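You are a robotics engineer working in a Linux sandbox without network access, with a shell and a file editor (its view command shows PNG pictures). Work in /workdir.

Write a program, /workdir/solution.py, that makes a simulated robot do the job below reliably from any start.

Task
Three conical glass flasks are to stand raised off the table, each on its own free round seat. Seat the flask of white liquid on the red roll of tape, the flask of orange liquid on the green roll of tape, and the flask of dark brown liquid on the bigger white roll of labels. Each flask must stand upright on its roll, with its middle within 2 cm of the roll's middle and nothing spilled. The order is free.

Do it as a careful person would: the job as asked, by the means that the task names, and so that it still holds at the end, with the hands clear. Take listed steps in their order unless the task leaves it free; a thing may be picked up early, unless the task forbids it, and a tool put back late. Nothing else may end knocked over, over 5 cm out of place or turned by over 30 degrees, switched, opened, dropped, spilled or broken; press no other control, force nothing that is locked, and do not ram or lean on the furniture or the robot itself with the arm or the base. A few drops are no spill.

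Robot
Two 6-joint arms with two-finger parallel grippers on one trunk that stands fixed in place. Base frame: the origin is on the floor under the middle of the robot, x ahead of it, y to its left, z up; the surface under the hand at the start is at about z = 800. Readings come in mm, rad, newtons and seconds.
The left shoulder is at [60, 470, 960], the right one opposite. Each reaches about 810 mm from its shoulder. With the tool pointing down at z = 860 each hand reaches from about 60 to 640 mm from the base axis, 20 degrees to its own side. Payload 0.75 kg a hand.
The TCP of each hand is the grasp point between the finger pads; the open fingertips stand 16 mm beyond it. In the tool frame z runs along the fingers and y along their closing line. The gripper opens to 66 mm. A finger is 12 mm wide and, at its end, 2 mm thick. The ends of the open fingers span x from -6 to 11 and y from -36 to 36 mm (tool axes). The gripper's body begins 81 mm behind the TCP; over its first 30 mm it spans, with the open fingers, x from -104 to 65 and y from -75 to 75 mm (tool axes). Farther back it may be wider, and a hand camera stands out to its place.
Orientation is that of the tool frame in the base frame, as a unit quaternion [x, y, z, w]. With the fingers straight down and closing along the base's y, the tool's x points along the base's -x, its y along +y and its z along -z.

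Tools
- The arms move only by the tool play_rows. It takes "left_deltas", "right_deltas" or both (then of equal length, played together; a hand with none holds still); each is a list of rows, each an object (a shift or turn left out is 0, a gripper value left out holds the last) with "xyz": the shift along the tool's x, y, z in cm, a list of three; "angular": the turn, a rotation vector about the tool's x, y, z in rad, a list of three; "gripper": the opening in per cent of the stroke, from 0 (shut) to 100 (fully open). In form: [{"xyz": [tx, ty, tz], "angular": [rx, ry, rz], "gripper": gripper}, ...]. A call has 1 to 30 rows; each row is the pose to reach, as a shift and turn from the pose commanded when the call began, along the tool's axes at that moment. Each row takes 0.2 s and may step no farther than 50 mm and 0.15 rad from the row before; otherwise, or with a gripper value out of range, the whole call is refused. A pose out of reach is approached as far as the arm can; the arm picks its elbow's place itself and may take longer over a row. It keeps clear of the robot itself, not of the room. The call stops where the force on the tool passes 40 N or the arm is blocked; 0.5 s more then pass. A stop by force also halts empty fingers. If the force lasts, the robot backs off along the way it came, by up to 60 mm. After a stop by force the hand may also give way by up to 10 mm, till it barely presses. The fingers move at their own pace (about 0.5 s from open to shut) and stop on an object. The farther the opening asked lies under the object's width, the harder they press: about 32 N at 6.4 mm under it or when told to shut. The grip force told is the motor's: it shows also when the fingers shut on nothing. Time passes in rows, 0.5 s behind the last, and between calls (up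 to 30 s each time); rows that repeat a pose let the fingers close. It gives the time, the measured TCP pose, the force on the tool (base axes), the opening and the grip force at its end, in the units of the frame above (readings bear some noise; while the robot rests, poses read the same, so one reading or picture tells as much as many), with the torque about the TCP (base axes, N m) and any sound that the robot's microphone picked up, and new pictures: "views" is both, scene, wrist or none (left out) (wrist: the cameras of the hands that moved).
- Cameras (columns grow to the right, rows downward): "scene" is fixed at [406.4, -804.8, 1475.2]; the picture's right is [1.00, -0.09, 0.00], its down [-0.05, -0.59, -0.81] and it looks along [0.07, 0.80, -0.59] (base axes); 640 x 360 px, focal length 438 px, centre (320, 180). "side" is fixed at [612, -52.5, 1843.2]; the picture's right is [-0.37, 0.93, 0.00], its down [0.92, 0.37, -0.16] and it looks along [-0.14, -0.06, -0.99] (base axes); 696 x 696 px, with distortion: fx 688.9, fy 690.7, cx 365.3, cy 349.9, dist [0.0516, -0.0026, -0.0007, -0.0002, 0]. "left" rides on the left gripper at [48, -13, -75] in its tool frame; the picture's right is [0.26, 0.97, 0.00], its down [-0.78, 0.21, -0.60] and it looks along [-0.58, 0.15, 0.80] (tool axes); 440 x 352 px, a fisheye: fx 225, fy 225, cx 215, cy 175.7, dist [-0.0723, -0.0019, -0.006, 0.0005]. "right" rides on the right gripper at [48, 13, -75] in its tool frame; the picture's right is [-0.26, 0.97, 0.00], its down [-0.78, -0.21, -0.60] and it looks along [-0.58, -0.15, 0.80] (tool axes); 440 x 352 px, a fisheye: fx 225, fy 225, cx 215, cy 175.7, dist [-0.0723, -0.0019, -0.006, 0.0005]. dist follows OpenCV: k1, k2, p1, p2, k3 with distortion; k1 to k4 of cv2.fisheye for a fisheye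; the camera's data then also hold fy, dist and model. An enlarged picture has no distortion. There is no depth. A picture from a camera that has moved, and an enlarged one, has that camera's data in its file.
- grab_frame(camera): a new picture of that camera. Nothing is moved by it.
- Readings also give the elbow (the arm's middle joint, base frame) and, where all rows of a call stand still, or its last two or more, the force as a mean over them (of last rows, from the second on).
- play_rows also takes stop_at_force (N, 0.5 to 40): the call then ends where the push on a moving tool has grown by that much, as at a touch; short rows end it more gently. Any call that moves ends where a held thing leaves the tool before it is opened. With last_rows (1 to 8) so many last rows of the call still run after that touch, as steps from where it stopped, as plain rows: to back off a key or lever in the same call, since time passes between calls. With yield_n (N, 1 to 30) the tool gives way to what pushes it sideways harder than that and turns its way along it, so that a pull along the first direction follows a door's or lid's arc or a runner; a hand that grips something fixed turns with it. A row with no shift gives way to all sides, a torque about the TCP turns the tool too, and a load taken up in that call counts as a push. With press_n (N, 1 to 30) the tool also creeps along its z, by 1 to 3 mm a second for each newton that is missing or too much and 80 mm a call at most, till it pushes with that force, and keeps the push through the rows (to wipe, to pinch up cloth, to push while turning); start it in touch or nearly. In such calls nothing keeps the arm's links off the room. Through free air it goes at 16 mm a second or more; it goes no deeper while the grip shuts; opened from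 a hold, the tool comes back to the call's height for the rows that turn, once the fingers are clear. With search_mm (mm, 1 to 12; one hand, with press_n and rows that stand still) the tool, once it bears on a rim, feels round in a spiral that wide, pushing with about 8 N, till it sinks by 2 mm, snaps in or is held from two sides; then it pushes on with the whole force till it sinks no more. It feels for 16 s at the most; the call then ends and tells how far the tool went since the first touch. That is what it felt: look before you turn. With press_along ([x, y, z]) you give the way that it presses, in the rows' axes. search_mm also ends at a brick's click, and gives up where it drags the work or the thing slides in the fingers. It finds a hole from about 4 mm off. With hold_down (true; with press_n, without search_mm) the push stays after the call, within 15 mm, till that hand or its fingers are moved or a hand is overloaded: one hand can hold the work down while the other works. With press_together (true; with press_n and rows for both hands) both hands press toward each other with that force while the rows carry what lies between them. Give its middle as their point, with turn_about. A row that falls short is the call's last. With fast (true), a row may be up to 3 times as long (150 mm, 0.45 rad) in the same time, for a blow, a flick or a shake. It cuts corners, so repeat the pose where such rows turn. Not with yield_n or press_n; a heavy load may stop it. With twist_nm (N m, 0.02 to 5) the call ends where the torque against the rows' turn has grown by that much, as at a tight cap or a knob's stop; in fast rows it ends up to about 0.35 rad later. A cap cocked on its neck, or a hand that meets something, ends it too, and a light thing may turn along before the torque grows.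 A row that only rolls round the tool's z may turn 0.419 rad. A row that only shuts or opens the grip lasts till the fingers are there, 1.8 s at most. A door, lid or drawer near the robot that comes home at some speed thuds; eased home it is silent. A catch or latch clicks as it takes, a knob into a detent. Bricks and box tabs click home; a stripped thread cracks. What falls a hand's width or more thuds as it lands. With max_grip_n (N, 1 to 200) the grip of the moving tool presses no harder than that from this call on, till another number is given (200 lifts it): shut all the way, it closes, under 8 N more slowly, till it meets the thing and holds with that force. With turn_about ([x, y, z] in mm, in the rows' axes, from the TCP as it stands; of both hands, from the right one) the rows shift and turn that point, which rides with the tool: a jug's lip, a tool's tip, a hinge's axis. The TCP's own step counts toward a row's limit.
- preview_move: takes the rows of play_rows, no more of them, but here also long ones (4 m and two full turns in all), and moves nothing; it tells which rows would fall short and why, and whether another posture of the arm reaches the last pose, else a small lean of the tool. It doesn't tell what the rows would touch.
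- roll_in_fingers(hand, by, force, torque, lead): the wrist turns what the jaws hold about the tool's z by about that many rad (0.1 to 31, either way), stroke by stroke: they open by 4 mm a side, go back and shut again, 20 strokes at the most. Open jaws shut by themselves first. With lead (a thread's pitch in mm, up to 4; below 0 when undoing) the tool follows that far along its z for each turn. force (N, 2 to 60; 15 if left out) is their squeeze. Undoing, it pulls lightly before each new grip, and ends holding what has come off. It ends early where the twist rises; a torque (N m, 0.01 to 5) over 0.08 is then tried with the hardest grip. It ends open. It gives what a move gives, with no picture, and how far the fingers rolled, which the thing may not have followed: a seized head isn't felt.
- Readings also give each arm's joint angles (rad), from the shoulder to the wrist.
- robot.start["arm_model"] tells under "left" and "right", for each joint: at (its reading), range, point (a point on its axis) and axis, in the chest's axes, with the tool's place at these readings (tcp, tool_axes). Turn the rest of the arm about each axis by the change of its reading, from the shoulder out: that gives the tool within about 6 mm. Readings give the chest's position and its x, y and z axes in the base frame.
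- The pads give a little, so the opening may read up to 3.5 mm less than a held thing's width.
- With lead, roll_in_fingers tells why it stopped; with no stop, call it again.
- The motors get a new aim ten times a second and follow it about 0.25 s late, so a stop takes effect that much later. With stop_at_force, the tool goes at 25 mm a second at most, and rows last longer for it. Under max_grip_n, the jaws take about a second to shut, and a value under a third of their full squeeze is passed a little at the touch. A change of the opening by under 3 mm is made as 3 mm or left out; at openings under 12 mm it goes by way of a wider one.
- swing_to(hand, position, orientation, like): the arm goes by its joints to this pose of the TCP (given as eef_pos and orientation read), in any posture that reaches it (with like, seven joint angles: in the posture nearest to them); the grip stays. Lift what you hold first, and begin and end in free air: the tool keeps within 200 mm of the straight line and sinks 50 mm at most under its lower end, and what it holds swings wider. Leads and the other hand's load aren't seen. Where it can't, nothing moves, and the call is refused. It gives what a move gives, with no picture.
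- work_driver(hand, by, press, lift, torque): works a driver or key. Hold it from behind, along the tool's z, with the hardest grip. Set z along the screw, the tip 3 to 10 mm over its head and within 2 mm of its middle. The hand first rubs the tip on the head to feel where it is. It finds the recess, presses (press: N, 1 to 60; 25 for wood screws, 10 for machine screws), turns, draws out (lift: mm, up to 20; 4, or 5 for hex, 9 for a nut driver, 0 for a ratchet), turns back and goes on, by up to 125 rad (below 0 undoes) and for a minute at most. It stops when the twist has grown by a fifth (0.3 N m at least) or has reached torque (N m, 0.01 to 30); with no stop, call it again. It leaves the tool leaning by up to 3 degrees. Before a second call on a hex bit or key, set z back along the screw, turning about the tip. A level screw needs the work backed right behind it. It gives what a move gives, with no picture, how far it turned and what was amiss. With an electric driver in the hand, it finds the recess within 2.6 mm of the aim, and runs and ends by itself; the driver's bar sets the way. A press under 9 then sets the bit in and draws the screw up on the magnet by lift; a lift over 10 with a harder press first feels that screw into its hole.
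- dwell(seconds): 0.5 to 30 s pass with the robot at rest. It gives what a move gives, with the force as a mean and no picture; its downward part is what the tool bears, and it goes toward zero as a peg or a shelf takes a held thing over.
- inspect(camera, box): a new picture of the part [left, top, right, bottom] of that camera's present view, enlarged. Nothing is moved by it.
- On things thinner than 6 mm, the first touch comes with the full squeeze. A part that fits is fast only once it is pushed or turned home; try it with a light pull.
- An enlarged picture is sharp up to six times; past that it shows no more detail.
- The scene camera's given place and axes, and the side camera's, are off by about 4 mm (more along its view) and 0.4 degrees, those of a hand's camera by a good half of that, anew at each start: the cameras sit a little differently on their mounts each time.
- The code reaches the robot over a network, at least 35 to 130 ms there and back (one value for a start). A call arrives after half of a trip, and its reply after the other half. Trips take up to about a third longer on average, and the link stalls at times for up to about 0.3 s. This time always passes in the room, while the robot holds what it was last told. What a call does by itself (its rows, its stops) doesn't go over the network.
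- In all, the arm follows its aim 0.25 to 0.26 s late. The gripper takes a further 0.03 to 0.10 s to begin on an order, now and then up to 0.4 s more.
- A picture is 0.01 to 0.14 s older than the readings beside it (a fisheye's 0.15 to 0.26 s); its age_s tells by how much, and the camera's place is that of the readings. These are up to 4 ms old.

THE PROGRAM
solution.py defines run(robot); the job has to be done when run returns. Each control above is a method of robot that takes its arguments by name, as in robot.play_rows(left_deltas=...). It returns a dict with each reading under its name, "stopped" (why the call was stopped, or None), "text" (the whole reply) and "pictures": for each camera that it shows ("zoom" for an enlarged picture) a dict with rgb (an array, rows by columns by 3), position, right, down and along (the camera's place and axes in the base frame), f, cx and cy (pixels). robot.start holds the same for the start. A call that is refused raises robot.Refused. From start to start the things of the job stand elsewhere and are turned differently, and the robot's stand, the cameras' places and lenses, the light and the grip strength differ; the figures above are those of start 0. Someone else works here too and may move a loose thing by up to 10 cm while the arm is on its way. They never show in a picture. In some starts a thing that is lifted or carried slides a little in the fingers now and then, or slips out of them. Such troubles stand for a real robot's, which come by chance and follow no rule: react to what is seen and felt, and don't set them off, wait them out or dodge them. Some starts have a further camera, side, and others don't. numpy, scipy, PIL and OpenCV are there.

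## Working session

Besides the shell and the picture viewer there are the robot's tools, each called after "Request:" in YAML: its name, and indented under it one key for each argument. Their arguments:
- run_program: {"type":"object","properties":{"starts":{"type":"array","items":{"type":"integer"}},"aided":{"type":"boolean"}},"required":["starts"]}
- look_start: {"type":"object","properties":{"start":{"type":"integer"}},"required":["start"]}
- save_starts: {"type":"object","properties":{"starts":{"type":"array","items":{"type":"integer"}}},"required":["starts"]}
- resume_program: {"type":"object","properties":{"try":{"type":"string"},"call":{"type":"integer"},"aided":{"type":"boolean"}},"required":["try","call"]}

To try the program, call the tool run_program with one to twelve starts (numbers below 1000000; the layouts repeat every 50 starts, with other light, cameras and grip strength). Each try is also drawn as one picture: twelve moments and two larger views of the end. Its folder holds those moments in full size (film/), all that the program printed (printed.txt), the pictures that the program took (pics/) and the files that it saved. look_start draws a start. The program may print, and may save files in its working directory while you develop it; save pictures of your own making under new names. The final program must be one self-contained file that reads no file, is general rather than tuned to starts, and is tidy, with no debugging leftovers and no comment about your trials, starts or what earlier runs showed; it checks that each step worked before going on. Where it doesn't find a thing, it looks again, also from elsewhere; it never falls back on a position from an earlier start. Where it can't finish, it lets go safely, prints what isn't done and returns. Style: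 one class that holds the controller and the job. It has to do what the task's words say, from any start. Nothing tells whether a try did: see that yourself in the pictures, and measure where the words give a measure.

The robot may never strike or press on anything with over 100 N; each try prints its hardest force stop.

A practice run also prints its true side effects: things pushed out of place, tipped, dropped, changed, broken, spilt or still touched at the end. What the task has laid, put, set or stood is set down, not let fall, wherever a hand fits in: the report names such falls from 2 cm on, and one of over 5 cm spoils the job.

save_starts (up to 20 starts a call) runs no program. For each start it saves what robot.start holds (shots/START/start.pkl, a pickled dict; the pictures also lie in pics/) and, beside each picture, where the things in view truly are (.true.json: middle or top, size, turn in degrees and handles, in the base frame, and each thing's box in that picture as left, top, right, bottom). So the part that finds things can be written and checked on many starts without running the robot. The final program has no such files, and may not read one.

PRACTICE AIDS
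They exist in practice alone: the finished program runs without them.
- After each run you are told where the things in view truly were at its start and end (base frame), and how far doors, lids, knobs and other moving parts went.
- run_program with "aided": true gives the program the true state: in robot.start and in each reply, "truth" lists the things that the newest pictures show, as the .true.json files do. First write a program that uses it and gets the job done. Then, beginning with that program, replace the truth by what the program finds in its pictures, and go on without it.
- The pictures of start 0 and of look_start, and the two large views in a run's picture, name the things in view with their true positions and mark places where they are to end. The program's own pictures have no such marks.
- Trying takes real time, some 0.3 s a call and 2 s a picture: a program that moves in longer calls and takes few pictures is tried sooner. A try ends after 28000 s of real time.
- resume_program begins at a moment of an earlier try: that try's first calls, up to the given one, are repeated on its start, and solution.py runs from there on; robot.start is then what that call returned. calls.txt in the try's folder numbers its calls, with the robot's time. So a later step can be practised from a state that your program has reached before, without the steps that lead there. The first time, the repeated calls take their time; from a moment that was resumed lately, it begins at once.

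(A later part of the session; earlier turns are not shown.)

Request:
run_program:
  starts: [9936,9907,9927,9934,9935,9902,9941,9944,9939,9903,9905,9928]
  aided: false

```text
start 9936: the program ran to its end; ended at 175 s after 202 calls; force stops 0; side effects: none; picture: runs/036_start9936/film.png
truly, at the start (base frame, mm): conical flask middle [420.0, 150.0, 872.0], turned 180.0 degrees; insulating tape middle [598.0, 193.0, 809.0], turned -108.0 degrees; conical flask middle [420.0, 0.0, 872.0], turned 180.0 degrees; insulating tape middle [584.0, 56.0, 809.0], turned 144.0 degrees; conical flask middle [420.0, -150.0, 872.0], turned 180.0 degrees; label roll middle [531.0, -62.0, 820.0], turned 0.0 degrees; pliers middle [550.0, -428.0, 808.0], turned -5.0 degrees
truly, at the end (base frame, mm): conical flask middle [597.0, 198.0, 891.0], turned -166.0 degrees; insulating tape middle [598.0, 193.0, 809.0], turned -107.0 degrees; conical flask middle [585.0, 57.0, 891.0], turned -173.0 degrees; insulating tape middle [584.0, 56.0, 809.0], turned 144.0 degrees; conical flask middle [535.0, -65.0, 912.0], turned -171.0 degrees; label roll middle [531.0, -62.0, 820.0], turned 0.0 degrees; cross screwdriver middle [550.0, -500.0, 815.0], turned -170.0 degrees; pliers middle [550.0, -428.0, 808.0], turned -5.0 degrees
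Setback of the right hand: the flask has slid in the fingers
All three flasks are seated.

start 9907: the program ran to its end; ended at 231 s after 271 calls; force stops 0; side effects: none; picture: runs/036_start9907/film.png
truly, at the start (base frame, mm): conical flask middle [420.0, 150.0, 872.0], turned -180.0 degrees; insulating tape middle [628.0, 255.0, 809.0], turned -20.0 degrees; conical flask middle [420.0, 0.0, 872.0], turned -180.0 degrees; insulating tape middle [576.0, -106.0, 809.0], turned 125.0 degrees; conical flask middle [420.0, -150.0, 872.0], turned -180.0 degrees; label roll middle [689.0, -104.0, 820.0], turned 98.0 degrees
truly, at the end (base frame, mm): conical flask middle [628.0, 252.0, 891.0], turned -165.0 degrees; conical flask middle [577.0, -105.0, 891.0], turned 155.0 degrees; insulating tape middle [576.0, -105.0, 809.0], turned 124.0 degrees; conical flask middle [688.0, -109.0, 912.0], turned -170.0 degrees; label roll middle [689.0, -104.0, 820.0], turned 98.0 degrees; cross screwdriver middle [550.0, -500.0, 815.0], turned -170.0 degrees; pliers middle [550.0, -428.0, 808.0], turned -5.0 degrees
Setback of the left hand: the flask has slid in the fingers
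Setback of the left hand: the flask has slid in the fingers
Setback of the right hand: the flask has slid in the fingers
All three flasks are seated.

start 9927: the program ran to its end; ended at 137 s after 166 calls; force stops 0; side effects: none; picture: runs/036_start9927/film.png
truly, at the start (base frame, mm): conical flask middle [420.0, 150.0, 872.0], turned -180.0 degrees; insulating tape middle [595.0, 88.0, 809.0], turned 89.0 degrees; conical flask middle [420.0, 0.0, 872.0], turned -180.0 degrees; insulating tape middle [652.0, -78.0, 809.0], turned -164.0 degrees; conical flask middle [420.0, -150.0, 872.0], turned -180.0 degrees; label roll middle [544.0, -191.0, 820.0], turned -11.0 degrees; pliers middle [550.0, -428.0, 808.0], turned -5.0 degrees
truly, at the end (base frame, mm): conical flask middle [596.0, 89.0, 891.0], turned -175.0 degrees; insulating tape middle [595.0, 89.0, 809.0], turned 88.0 degrees; conical flask middle [653.0, -79.0, 891.0], turned 176.0 degrees; insulating tape middle [652.0, -77.0, 809.0], turned -164.0 degrees; conical flask middle [546.0, -187.0, 912.0], turned 170.0 degrees; label roll middle [544.0, -191.0, 820.0], turned -11.0 degrees; cross screwdriver middle [550.0, -500.0, 815.0], turned -170.0 degrees; pliers middle [550.0, -428.0, 808.0], turned -5.0 degrees
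All three flasks are seated.

start 9934: the program ran to its end; ended at 149 s after 168 calls; force stops 0; side effects: none; picture: runs/036_start9934/film.png
truly, at the start (base frame, mm): conical flask middle [420.0, 100.0, 872.0], turned -180.0 degrees; insulating tape middle [643.0, 61.0, 809.0], turned -172.0 degrees; conical flask middle [420.0, -50.0, 872.0], turned -180.0 degrees; insulating tape middle [527.0, 30.0, 809.0], turned 68.0 degrees; conical flask middle [420.0, -200.0, 872.0], turned -180.0 degrees; label roll middle [555.0, -99.0, 820.0], turned 11.0 degrees; pliers middle [550.0, -478.0, 808.0], turned -5.0 degrees
truly, at the end (base frame, mm): conical flask middle [642.0, 63.0, 891.0], turned 164.0 degrees; conical flask middle [527.0, 35.0, 891.0], turned -167.0 degrees; conical flask middle [553.0, -100.0, 912.0], turned -161.0 degrees; label roll middle [555.0, -99.0, 820.0], turned 11.0 degrees; pliers middle [550.0, -478.0, 808.0], turned -5.0 degrees; cross screwdriver middle [550.0, -550.0, 815.0], turned -170.0 degrees
All three flasks are seated.

start 9935: the program ran to its end; ended at 158 s after 177 calls; force stops 0; side effects: none; picture: runs/036_start9935/film.png
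truly, at the start (base frame, mm): conical flask middle [420.0, 150.0, 872.0], turned -180.0 degrees; insulating tape middle [692.0, 101.0, 809.0], turned -160.0 degrees; conical flask middle [420.0, 0.0, 872.0], turned -180.0 degrees; insulating tape middle [537.0, -85.0, 809.0], turned 49.0 degrees; conical flask middle [420.0, -150.0, 872.0], turned -180.0 degrees; label roll middle [675.0, -101.0, 820.0], turned 85.0 degrees; pliers middle [550.0, -428.0, 808.0], turned -5.0 degrees
truly, at the end (base frame, mm): conical flask middle [686.0, 104.0, 891.0], turned 163.0 degrees; insulating tape middle [692.0, 101.0, 809.0], turned -162.0 degrees; conical flask middle [536.0, -83.0, 891.0], turned 166.0 degrees; insulating tape middle [538.0, -83.0, 809.0], turned 48.0 degrees; conical flask middle [672.0, -100.0, 912.0], turned -168.0 degrees; label roll middle [675.0, -101.0, 820.0], turned 85.0 degrees; cross screwdriver middle [550.0, -500.0, 815.0], turned -170.0 degrees; pliers middle [550.0, -428.0, 808.0], turned -5.0 degrees
All three flasks are seated.

start 9902: the program ran to its end; ended at 130 s after 161 calls; force stops 0; side effects: none; picture: runs/036_start9902/film.png
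truly, at the start (base frame, mm): conical flask middle [420.0, 150.0, 872.0], turned -180.0 degrees; insulating tape middle [541.0, 105.0, 809.0], turned -140.0 degrees; conical flask middle [420.0, 0.0, 872.0], turned -180.0 degrees; insulating tape middle [610.0, -10.0, 809.0], turned -7.0 degrees; conical flask middle [420.0, -150.0, 872.0], turned -180.0 degrees; label roll middle [661.0, -175.0, 820.0], turned 156.0 degrees; pliers middle [550.0, -428.0, 808.0], turned -5.0 degrees
truly, at the end (base frame, mm): conical flask middle [541.0, 105.0, 891.0], turned -177.0 degrees; insulating tape middle [543.0, 105.0, 809.0], turned -141.0 degrees; conical flask middle [612.0, -10.0, 891.0], turned 167.0 degrees; insulating tape middle [612.0, -11.0, 809.0], turned -7.0 degrees; conical flask middle [661.0, -176.0, 912.0], turned 171.0 degrees; label roll middle [661.0, -175.0, 820.0], turned 156.0 degrees; cross screwdriver middle [550.0, -500.0, 815.0], turned -170.0 degrees; pliers middle [550.0, -428.0, 808.0], turned -5.0 degrees
All three flasks are seated.

start 9941: the program ran to its end; ended at 137 s after 171 calls; force stops 0; side effects: none; picture: runs/036_start9941/film.png
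truly, at the start (base frame, mm): conical flask middle [470.0, 150.0, 872.0], turned -180.0 degrees; insulating tape middle [598.0, 269.0, 809.0], turned -44.0 degrees; conical flask middle [470.0, 0.0, 872.0], turned -180.0 degrees; insulating tape middle [647.0, -35.0, 809.0], turned 170.0 degrees; conical flask middle [470.0, -150.0, 872.0], turned -180.0 degrees; label roll middle [601.0, -201.0, 820.0], turned -170.0 degrees
truly, at the end (base frame, mm): conical flask middle [599.0, 269.0, 891.0], turned -162.0 degrees; conical flask middle [649.0, -37.0, 891.0], turned -168.0 degrees; insulating tape middle [647.0, -34.0, 809.0], turned 171.0 degrees; conical flask middle [605.0, -203.0, 912.0], turned 169.0 degrees; label roll middle [601.0, -201.0, 820.0], turned -170.0 degrees; cross screwdriver middle [600.0, -500.0, 815.0], turned -170.0 degrees; pliers middle [600.0, -428.0, 808.0], turned -5.0 degrees
All three flasks are seated.

start 9944: the program ran to its end; ended at 147 s after 164 calls; force stops 0; side effects: none; picture: runs/036_start9944/film.png
truly, at the start (base frame, mm): conical flask middle [420.0, 50.0, 872.0], turned 180.0 degrees; insulating tape middle [555.0, 153.0, 809.0], turned -111.0 degrees; conical flask middle [420.0, -100.0, 872.0], turned 180.0 degrees; insulating tape middle [613.0, -4.0, 809.0], turned 57.0 degrees; conical flask middle [420.0, -250.0, 872.0], turned 180.0 degrees; label roll middle [706.0, -251.0, 820.0], turned -133.0 degrees
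truly, at the end (base frame, mm): conical flask middle [555.0, 150.0, 891.0], turned -168.0 degrees; conical flask middle [610.0, -4.0, 891.0], turned 176.0 degrees; insulating tape middle [613.0, -6.0, 809.0], turned 58.0 degrees; conical flask middle [703.0, -250.0, 912.0], turned -178.0 degrees; label roll middle [706.0, -251.0, 820.0], turned -133.0 degrees; pliers middle [550.0, -528.0, 808.0], turned -5.0 degrees; cross screwdriver middle [550.0, -600.0, 815.0], turned -170.0 degrees
All three flasks are seated.

start 9939: the program ran to its end; ended at 134 s after 165 calls; force stops 0; side effects: none; picture: runs/036_start9939/film.png
truly, at the start (base frame, mm): conical flask middle [470.0, 200.0, 872.0], turned -180.0 degrees; insulating tape middle [581.0, 150.0, 809.0], turned 52.0 degrees; conical flask middle [470.0, 50.0, 872.0], turned -180.0 degrees; insulating tape middle [614.0, 5.0, 809.0], turned 36.0 degrees; conical flask middle [470.0, -100.0, 872.0], turned -180.0 degrees; label roll middle [608.0, -150.0, 820.0], turned -164.0 degrees
truly, at the end (base frame, mm): conical flask middle [582.0, 149.0, 891.0], turned -176.0 degrees; insulating tape middle [583.0, 149.0, 809.0], turned 52.0 degrees; conical flask middle [613.0, 7.0, 891.0], turned 161.0 degrees; insulating tape middle [613.0, 4.0, 809.0], turned 36.0 degrees; conical flask middle [604.0, -149.0, 912.0], turned 171.0 degrees; label roll middle [608.0, -150.0, 820.0], turned -164.0 degrees; cross screwdriver middle [600.0, -450.0, 815.0], turned -170.0 degrees; pliers middle [600.0, -378.0, 808.0], turned -5.0 degrees
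All three flasks are seated.

start 9903: the program ran to its end; ended at 141 s after 165 calls; force stops 0; side effects: none; picture: runs/036_start9903/film.png
truly, at the start (base frame, mm): conical flask middle [470.0, 150.0, 872.0], turned 180.0 degrees; insulating tape middle [629.0, 162.0, 809.0], turned -101.0 degrees; conical flask middle [470.0, 0.0, 872.0], turned 180.0 degrees; insulating tape middle [623.0, 22.0, 809.0], turned -71.0 degrees; conical flask middle [470.0, -150.0, 872.0], turned 180.0 degrees; label roll middle [730.0, -215.0, 820.0], turned 139.0 degrees
truly, at the end (base frame, mm): conical flask middle [629.0, 164.0, 891.0], turned -170.0 degrees; insulating tape middle [631.0, 162.0, 809.0], turned -101.0 degrees; conical flask middle [623.0, 22.0, 891.0], turned 166.0 degrees; insulating tape middle [623.0, 21.0, 809.0], turned -72.0 degrees; conical flask middle [727.0, -212.0, 912.0], turned -174.0 degrees; label roll middle [730.0, -215.0, 820.0], turned 139.0 degrees; cross screwdriver middle [600.0, -500.0, 815.0], turned -170.0 degrees; pliers middle [600.0, -428.0, 808.0], turned -5.0 degrees
All three flasks are seated.

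start 9905: the program ran to its end; ended at 195 s after 235 calls; force stops 0; side effects: none; picture: runs/036_start9905/film.png
truly, at the start (base frame, mm): conical flask middle [420.0, 200.0, 872.0], turned 180.0 degrees; insulating tape middle [520.0, 122.0, 809.0], turned 39.0 degrees; conical flask middle [420.0, 50.0, 872.0], turned 180.0 degrees; insulating tape middle [568.0, 33.0, 809.0], turned -179.0 degrees; conical flask middle [420.0, -100.0, 872.0], turned 180.0 degrees; label roll middle [524.0, -74.0, 820.0], turned 101.0 degrees
truly, at the end (base frame, mm): conical flask middle [520.0, 121.0, 891.0], turned 178.0 degrees; conical flask middle [568.0, 31.0, 891.0], turned 179.0 degrees; conical flask middle [521.0, -75.0, 912.0], turned 161.0 degrees; label roll middle [524.0, -74.0, 820.0], turned 101.0 degrees; cross screwdriver middle [550.0, -450.0, 815.0], turned -170.0 degrees; pliers middle [550.0, -378.0, 808.0], turned -5.0 degrees
Setback of the left hand: the flask has slid in the fingers
Setback of the left hand: stopped in row 3 (left hand): the held thing left the tool; the commanded pose is now the measured one
All three flasks are seated.

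start 9928: the program ran to its end; ended at 144 s after 166 calls; force stops 0; side effects: none; picture: runs/036_start9928/film.png
truly, at the start (base frame, mm): conical flask middle [420.0, 150.0, 872.0], turned 180.0 degrees; insulating tape middle [645.0, 222.0, 809.0], turned -103.0 degrees; conical flask middle [420.0, 0.0, 872.0], turned 180.0 degrees; insulating tape middle [652.0, 64.0, 809.0], turned -58.0 degrees; conical flask middle [420.0, -150.0, 872.0], turned 180.0 degrees; label roll middle [674.0, -115.0, 820.0], turned 73.0 degrees
truly, at the end (base frame, mm): conical flask middle [644.0, 223.0, 891.0], turned -162.0 degrees; conical flask middle [650.0, 65.0, 891.0], turned 174.0 degrees; conical flask middle [671.0, -122.0, 912.0], turned -166.0 degrees; label roll middle [674.0, -115.0, 820.0], turned 73.0 degrees; cross screwdriver middle [550.0, -500.0, 815.0], turned -170.0 degrees; pliers middle [550.0, -428.0, 808.0], turned -5.0 degrees
All three flasks are seated.
```

View /workdir/runs/036_start9905/film.png

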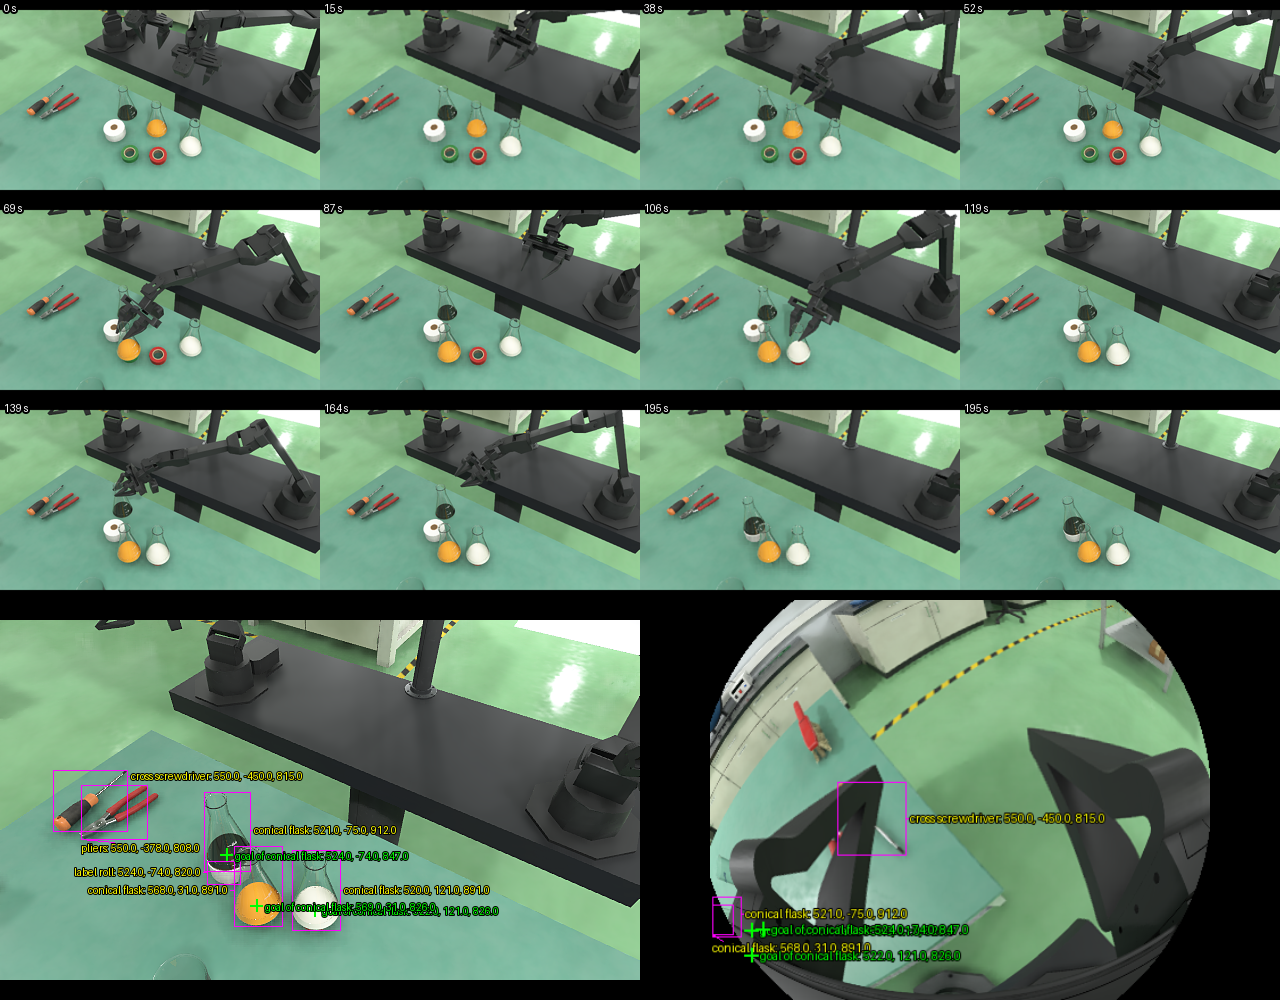

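Request:
run_program:
  starts: [12008,12011,12015,12020,12021,12022,12025,12026,12031,12046,12048,12049]
  aided: false

```text
start 12008: the program ran to its end; ended at 131 s after 165 calls; force stops 0; side effects: none; picture: runs/037_start12008/film.png
truly, at the start (base frame, mm): conical flask middle [420.0, 100.0, 872.0], turned 180.0 degrees; insulating tape middle [529.0, 58.0, 809.0], turned 79.0 degrees; conical flask middle [420.0, -50.0, 872.0], turned 180.0 degrees; insulating tape middle [548.0, -64.0, 809.0], turned 0.0 degrees; conical flask middle [420.0, -200.0, 872.0], turned 180.0 degrees; label roll middle [620.0, -263.0, 820.0], turned 80.0 degrees; pliers middle [550.0, -478.0, 808.0], turned -5.0 degrees; cross screwdriver middle [550.0, -550.0, 815.0], turned -170.0 degrees; glass beaker middle [750.0, -50.0, 850.0], turned 180.0 degrees
truly, at the end (base frame, mm): conical flask middle [529.0, 63.0, 891.0], turned -178.0 degrees; insulating tape middle [531.0, 56.0, 809.0], turned 79.0 degrees; conical flask middle [544.0, -61.0, 891.0], turned 170.0 degrees; insulating tape middle [551.0, -63.0, 809.0], turned 0.0 degrees; conical flask middle [617.0, -261.0, 912.0], turned 164.0 degrees; label roll middle [620.0, -263.0, 820.0], turned 80.0 degrees; pliers middle [550.0, -478.0, 808.0], turned -5.0 degrees; cross screwdriver middle [550.0, -550.0, 815.0], turned -170.0 degrees; sponge middle [450.0, 840.0, 816.0]
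All three flasks are seated.

start 12011: the program ran to its end; ended at 148 s after 172 calls; force stops 0; side effects: none; picture: runs/037_start12011/film.png
truly, at the start (base frame, mm): conical flask middle [420.0, 150.0, 872.0], turned -180.0 degrees; insulating tape middle [617.0, 230.0, 809.0], turned 23.0 degrees; conical flask middle [420.0, 0.0, 872.0], turned -180.0 degrees; insulating tape middle [551.0, 53.0, 809.0], turned -139.0 degrees; conical flask middle [420.0, -150.0, 872.0], turned -180.0 degrees; label roll middle [628.0, -62.0, 820.0], turned -174.0 degrees
truly, at the end (base frame, mm): conical flask middle [617.0, 230.0, 891.0], turned -161.0 degrees; insulating tape middle [617.0, 229.0, 809.0], turned 23.0 degrees; conical flask middle [553.0, 54.0, 891.0], turned -164.0 degrees; insulating tape middle [552.0, 56.0, 809.0], turned -139.0 degrees; conical flask middle [630.0, -59.0, 912.0], turned -161.0 degrees; label roll middle [628.0, -62.0, 820.0], turned -174.0 degrees; cross screwdriver middle [550.0, -500.0, 815.0], turned -170.0 degrees; pliers middle [550.0, -428.0, 808.0], turned -5.0 degrees
All three flasks are seated.

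start 12015: the program ran to its end; ended at 134 s after 163 calls; force stops 0; side effects: none; picture: runs/037_start12015/film.png
truly, at the start (base frame, mm): conical flask middle [420.0, 250.0, 872.0], turned 180.0 degrees; insulating tape middle [571.0, 179.0, 809.0], turned 95.0 degrees; conical flask middle [420.0, 100.0, 872.0], turned 180.0 degrees; insulating tape middle [664.0, 140.0, 809.0], turned 170.0 degrees; conical flask middle [420.0, -50.0, 872.0], turned 180.0 degrees; label roll middle [629.0, -38.0, 820.0], turned 128.0 degrees; pliers middle [550.0, -328.0, 808.0], turned -5.0 degrees; cross screwdriver middle [550.0, -400.0, 815.0], turned -170.0 degrees
truly, at the end (base frame, mm): conical flask middle [569.0, 182.0, 891.0], turned -178.0 degrees; conical flask middle [663.0, 141.0, 891.0], turned -175.0 degrees; insulating tape middle [666.0, 137.0, 809.0], turned 170.0 degrees; conical flask middle [628.0, -39.0, 912.0], turned -166.0 degrees; label roll middle [629.0, -38.0, 820.0], turned 129.0 degrees; cross screwdriver middle [550.0, -400.0, 815.0], turned -170.0 degrees; pliers middle [550.0, -328.0, 808.0], turned -5.0 degrees
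All three flasks are seated.

start 12020: the program ran to its end; ended at 145 s after 170 calls; force stops 0; side effects: none; picture: runs/037_start12020/film.png
truly, at the start (base frame, mm): conical flask middle [420.0, 100.0, 872.0], turned 180.0 degrees; insulating tape middle [567.0, 193.0, 809.0], turned 50.0 degrees; conical flask middle [420.0, -50.0, 872.0], turned 180.0 degrees; insulating tape middle [591.0, -24.0, 809.0], turned 71.0 degrees; conical flask middle [420.0, -200.0, 872.0], turned 180.0 degrees; label roll middle [636.0, -224.0, 820.0], turned 41.0 degrees; pliers middle [550.0, -478.0, 808.0], turned -5.0 degrees
truly, at the end (base frame, mm): conical flask middle [567.0, 193.0, 891.0], turned -160.0 degrees; conical flask middle [591.0, -27.0, 891.0], turned -171.0 degrees; insulating tape middle [590.0, -25.0, 809.0], turned 72.0 degrees; conical flask middle [637.0, -223.0, 912.0], turned 167.0 degrees; label roll middle [636.0, -224.0, 820.0], turned 41.0 degrees; pliers middle [550.0, -478.0, 808.0], turned -5.0 degrees; cross screwdriver middle [550.0, -550.0, 815.0], turned -170.0 degrees; sponge middle [450.0, 840.0, 816.0]
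All three flasks are seated.

start 12021: the program ran to its end; ended at 135 s after 168 calls; force stops 0; side effects: none; picture: runs/037_start12021/film.png
truly, at the start (base frame, mm): conical flask middle [470.0, 100.0, 872.0], turned 180.0 degrees; insulating tape middle [649.0, 42.0, 809.0], turned -93.0 degrees; conical flask middle [470.0, -50.0, 872.0], turned 180.0 degrees; insulating tape middle [642.0, -86.0, 809.0], turned -159.0 degrees; conical flask middle [470.0, -200.0, 872.0], turned 180.0 degrees; label roll middle [628.0, -205.0, 820.0], turned 109.0 degrees
truly, at the end (base frame, mm): conical flask middle [652.0, 42.0, 891.0], turned 162.0 degrees; conical flask middle [644.0, -85.0, 891.0], turned 179.0 degrees; insulating tape middle [643.0, -84.0, 809.0], turned -158.0 degrees; conical flask middle [628.0, -209.0, 912.0], turned 172.0 degrees; label roll middle [628.0, -205.0, 820.0], turned 109.0 degrees; pliers middle [600.0, -478.0, 808.0], turned -5.0 degrees; cross screwdriver middle [600.0, -550.0, 815.0], turned -170.0 degrees
All three flasks are seated.

start 12022: the program ran to its end; ended at 139 s after 169 calls; force stops 0; side effects: none; picture: runs/037_start12022/film.png
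truly, at the start (base frame, mm): conical flask middle [420.0, 50.0, 872.0], turned 180.0 degrees; insulating tape middle [672.0, 102.0, 809.0], turned -35.0 degrees; conical flask middle [420.0, -100.0, 872.0], turned 180.0 degrees; insulating tape middle [646.0, -83.0, 809.0], turned 163.0 degrees; conical flask middle [420.0, -250.0, 872.0], turned 180.0 degrees; label roll middle [601.0, -201.0, 820.0], turned -139.0 degrees; glass beaker middle [750.0, -100.0, 850.0], turned 180.0 degrees; pliers middle [550.0, -528.0, 808.0], turned -5.0 degrees
truly, at the end (base frame, mm): conical flask middle [669.0, 101.0, 891.0], turned 174.0 degrees; insulating tape middle [670.0, 101.0, 809.0], turned -35.0 degrees; conical flask middle [648.0, -84.0, 891.0], turned -167.0 degrees; insulating tape middle [645.0, -83.0, 809.0], turned 163.0 degrees; conical flask middle [601.0, -202.0, 912.0], turned 176.0 degrees; label roll middle [601.0, -201.0, 820.0], turned -139.0 degrees; pliers middle [550.0, -528.0, 808.0], turned -5.0 degrees; cross screwdriver middle [550.0, -600.0, 815.0], turned -170.0 degrees
All three flasks are seated.

start 12025: the program ran to its end; ended at 135 s after 164 calls; force stops 0; side effects: none; picture: runs/037_start12025/film.png
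truly, at the start (base frame, mm): conical flask middle [420.0, 50.0, 872.0], turned 180.0 degrees; insulating tape middle [614.0, 67.0, 809.0], turned -116.0 degrees; conical flask middle [420.0, -100.0, 872.0], turned 180.0 degrees; insulating tape middle [658.0, -124.0, 809.0], turned -74.0 degrees; conical flask middle [420.0, -250.0, 872.0], turned 180.0 degrees; label roll middle [609.0, -300.0, 820.0], turned -40.0 degrees
truly, at the end (base frame, mm): conical flask middle [614.0, 67.0, 891.0], turned 175.0 degrees; conical flask middle [654.0, -119.0, 891.0], turned 178.0 degrees; insulating tape middle [661.0, -122.0, 809.0], turned -72.0 degrees; conical flask middle [603.0, -298.0, 912.0], turned 166.0 degrees; label roll middle [609.0, -300.0, 820.0], turned -40.0 degrees; pliers middle [550.0, -528.0, 808.0], turned -5.0 degrees; cross screwdriver middle [550.0, -600.0, 815.0], turned -170.0 degrees; sponge middle [450.0, 790.0, 816.0]
All three flasks are seated.

start 12026: the program ran to its end; ended at 138 s after 170 calls; force stops 0; side effects: none; picture: runs/037_start12026/film.png
truly, at the start (base frame, mm): conical flask middle [420.0, 200.0, 872.0], turned 180.0 degrees; insulating tape middle [585.0, 197.0, 809.0], turned 114.0 degrees; conical flask middle [420.0, 50.0, 872.0], turned 180.0 degrees; insulating tape middle [604.0, -4.0, 809.0], turned -6.0 degrees; conical flask middle [420.0, -100.0, 872.0], turned 180.0 degrees; label roll middle [688.0, -162.0, 820.0], turned 128.0 degrees; pliers middle [550.0, -378.0, 808.0], turned -5.0 degrees
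truly, at the end (base frame, mm): conical flask middle [585.0, 198.0, 891.0], turned -170.0 degrees; insulating tape middle [586.0, 196.0, 809.0], turned 114.0 degrees; conical flask middle [605.0, -7.0, 891.0], turned -172.0 degrees; insulating tape middle [603.0, -4.0, 809.0], turned -6.0 degrees; conical flask middle [686.0, -161.0, 912.0], turned -176.0 degrees; label roll middle [688.0, -162.0, 820.0], turned 128.0 degrees; cross screwdriver middle [550.0, -450.0, 815.0], turned -170.0 degrees; pliers middle [550.0, -378.0, 808.0], turned -5.0 degrees
All three flasks are seated.

start 12031: the program ran to its end; ended at 134 s after 169 calls; force stops 0; side effects: none; picture: runs/037_start12031/film.png
truly, at the start (base frame, mm): conical flask middle [420.0, 150.0, 872.0], turned 180.0 degrees; insulating tape middle [520.0, 124.0, 809.0], turned -137.0 degrees; conical flask middle [420.0, 0.0, 872.0], turned 180.0 degrees; insulating tape middle [578.0, -26.0, 809.0], turned -54.0 degrees; conical flask middle [420.0, -150.0, 872.0], turned 180.0 degrees; label roll middle [595.0, -207.0, 820.0], turned -3.0 degrees
truly, at the end (base frame, mm): conical flask middle [523.0, 122.0, 891.0], turned -176.0 degrees; insulating tape middle [524.0, 123.0, 809.0], turned -137.0 degrees; conical flask middle [578.0, -29.0, 891.0], turned -180.0 degrees; insulating tape middle [578.0, -24.0, 809.0], turned -53.0 degrees; conical flask middle [594.0, -205.0, 912.0], turned 164.0 degrees; label roll middle [595.0, -207.0, 820.0], turned -3.0 degrees; cross screwdriver middle [550.0, -500.0, 815.0], turned -170.0 degrees; pliers middle [550.0, -428.0, 808.0], turned -5.0 degrees
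All three flasks are seated.

start 12046: the program ran to its end; ended at 140 s after 171 calls; force stops 0; side effects: none; picture: runs/037_start12046/film.png
truly, at the start (base frame, mm): conical flask middle [420.0, 150.0, 872.0], turned -180.0 degrees; insulating tape middle [635.0, 273.0, 809.0], turned -22.0 degrees; conical flask middle [420.0, 0.0, 872.0], turned -180.0 degrees; insulating tape middle [578.0, -83.0, 809.0], turned 68.0 degrees; conical flask middle [420.0, -150.0, 872.0], turned -180.0 degrees; label roll middle [544.0, -255.0, 820.0], turned -5.0 degrees
truly, at the end (base frame, mm): conical flask middle [634.0, 271.0, 891.0], turned -157.0 degrees; insulating tape middle [635.0, 272.0, 809.0], turned -22.0 degrees; conical flask middle [581.0, -84.0, 891.0], turned 167.0 degrees; insulating tape middle [579.0, -84.0, 809.0], turned 68.0 degrees; conical flask middle [544.0, -256.0, 912.0], turned 164.0 degrees; label roll middle [544.0, -255.0, 820.0], turned -5.0 degrees; cross screwdriver middle [550.0, -500.0, 815.0], turned -170.0 degrees; pliers middle [550.0, -428.0, 808.0], turned -5.0 degrees
All three flasks are seated.

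start 12048: the program ran to its end; ended at 136 s after 167 calls; force stops 0; side effects: none; picture: runs/037_start12048/film.png
truly, at the start (base frame, mm): conical flask middle [420.0, 150.0, 872.0], turned -180.0 degrees; insulating tape middle [555.0, 197.0, 809.0], turned 169.0 degrees; conical flask middle [420.0, 0.0, 872.0], turned -180.0 degrees; insulating tape middle [643.0, -54.0, 809.0], turned 57.0 degrees; conical flask middle [420.0, -150.0, 872.0], turned -180.0 degrees; label roll middle [577.0, -240.0, 820.0], turned 54.0 degrees; pliers middle [550.0, -428.0, 808.0], turned -5.0 degrees
truly, at the end (base frame, mm): conical flask middle [554.0, 197.0, 891.0], turned -168.0 degrees; insulating tape middle [554.0, 196.0, 809.0], turned 168.0 degrees; conical flask middle [646.0, -53.0, 891.0], turned -174.0 degrees; insulating tape middle [644.0, -54.0, 809.0], turned 57.0 degrees; conical flask middle [578.0, -238.0, 912.0], turned 163.0 degrees; label roll middle [577.0, -240.0, 820.0], turned 54.0 degrees; cross screwdriver middle [550.0, -500.0, 815.0], turned -170.0 degrees; pliers middle [550.0, -428.0, 808.0], turned -5.0 degrees
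All three flasks are seated.

start 12049: the program ran to its end; ended at 142 s after 164 calls; force stops 0; side effects: none; picture: runs/037_start12049/film.png
truly, at the start (base frame, mm): conical flask middle [420.0, 150.0, 872.0], turned 180.0 degrees; insulating tape middle [617.0, 223.0, 809.0], turned -80.0 degrees; conical flask middle [420.0, 0.0, 872.0], turned 180.0 degrees; insulating tape middle [522.0, 81.0, 809.0], turned 146.0 degrees; conical flask middle [420.0, -150.0, 872.0], turned 180.0 degrees; label roll middle [626.0, -221.0, 820.0], turned 2.0 degrees
truly, at the end (base frame, mm): conical flask middle [617.0, 226.0, 891.0], turned -162.0 degrees; insulating tape middle [619.0, 221.0, 809.0], turned -79.0 degrees; conical flask middle [524.0, 80.0, 891.0], turned -168.0 degrees; insulating tape middle [522.0, 80.0, 809.0], turned 146.0 degrees; conical flask middle [629.0, -223.0, 912.0], turned 163.0 degrees; label roll middle [626.0, -221.0, 820.0], turned 2.0 degrees; cross screwdriver middle [550.0, -500.0, 815.0], turned -170.0 degrees; pliers middle [550.0, -428.0, 808.0], turned -5.0 degrees
All three flasks are seated.
```

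```bash
cd /workdir && cmp solution.py runs/037_start12049/solution.py && cmp solution.py runs/036_start9936/solution.py && echo "same as tested"; grep -c "^class " solution.py; grep -n "open(\|pickle\|truth\|dev only" solution.py; cat runs/03[67]_*/printed.txt | cut -c1-80 | sort | uniq -c
```

```text
same as tested
1
     24 All three flasks are seated.
      1 Setback of the left hand: stopped in row 3 (left hand): the held thing left the 
      3 Setback of the left hand: the flask has slid in the fingers
      2 Setback of the right hand: the flask has slid in the fingers
```

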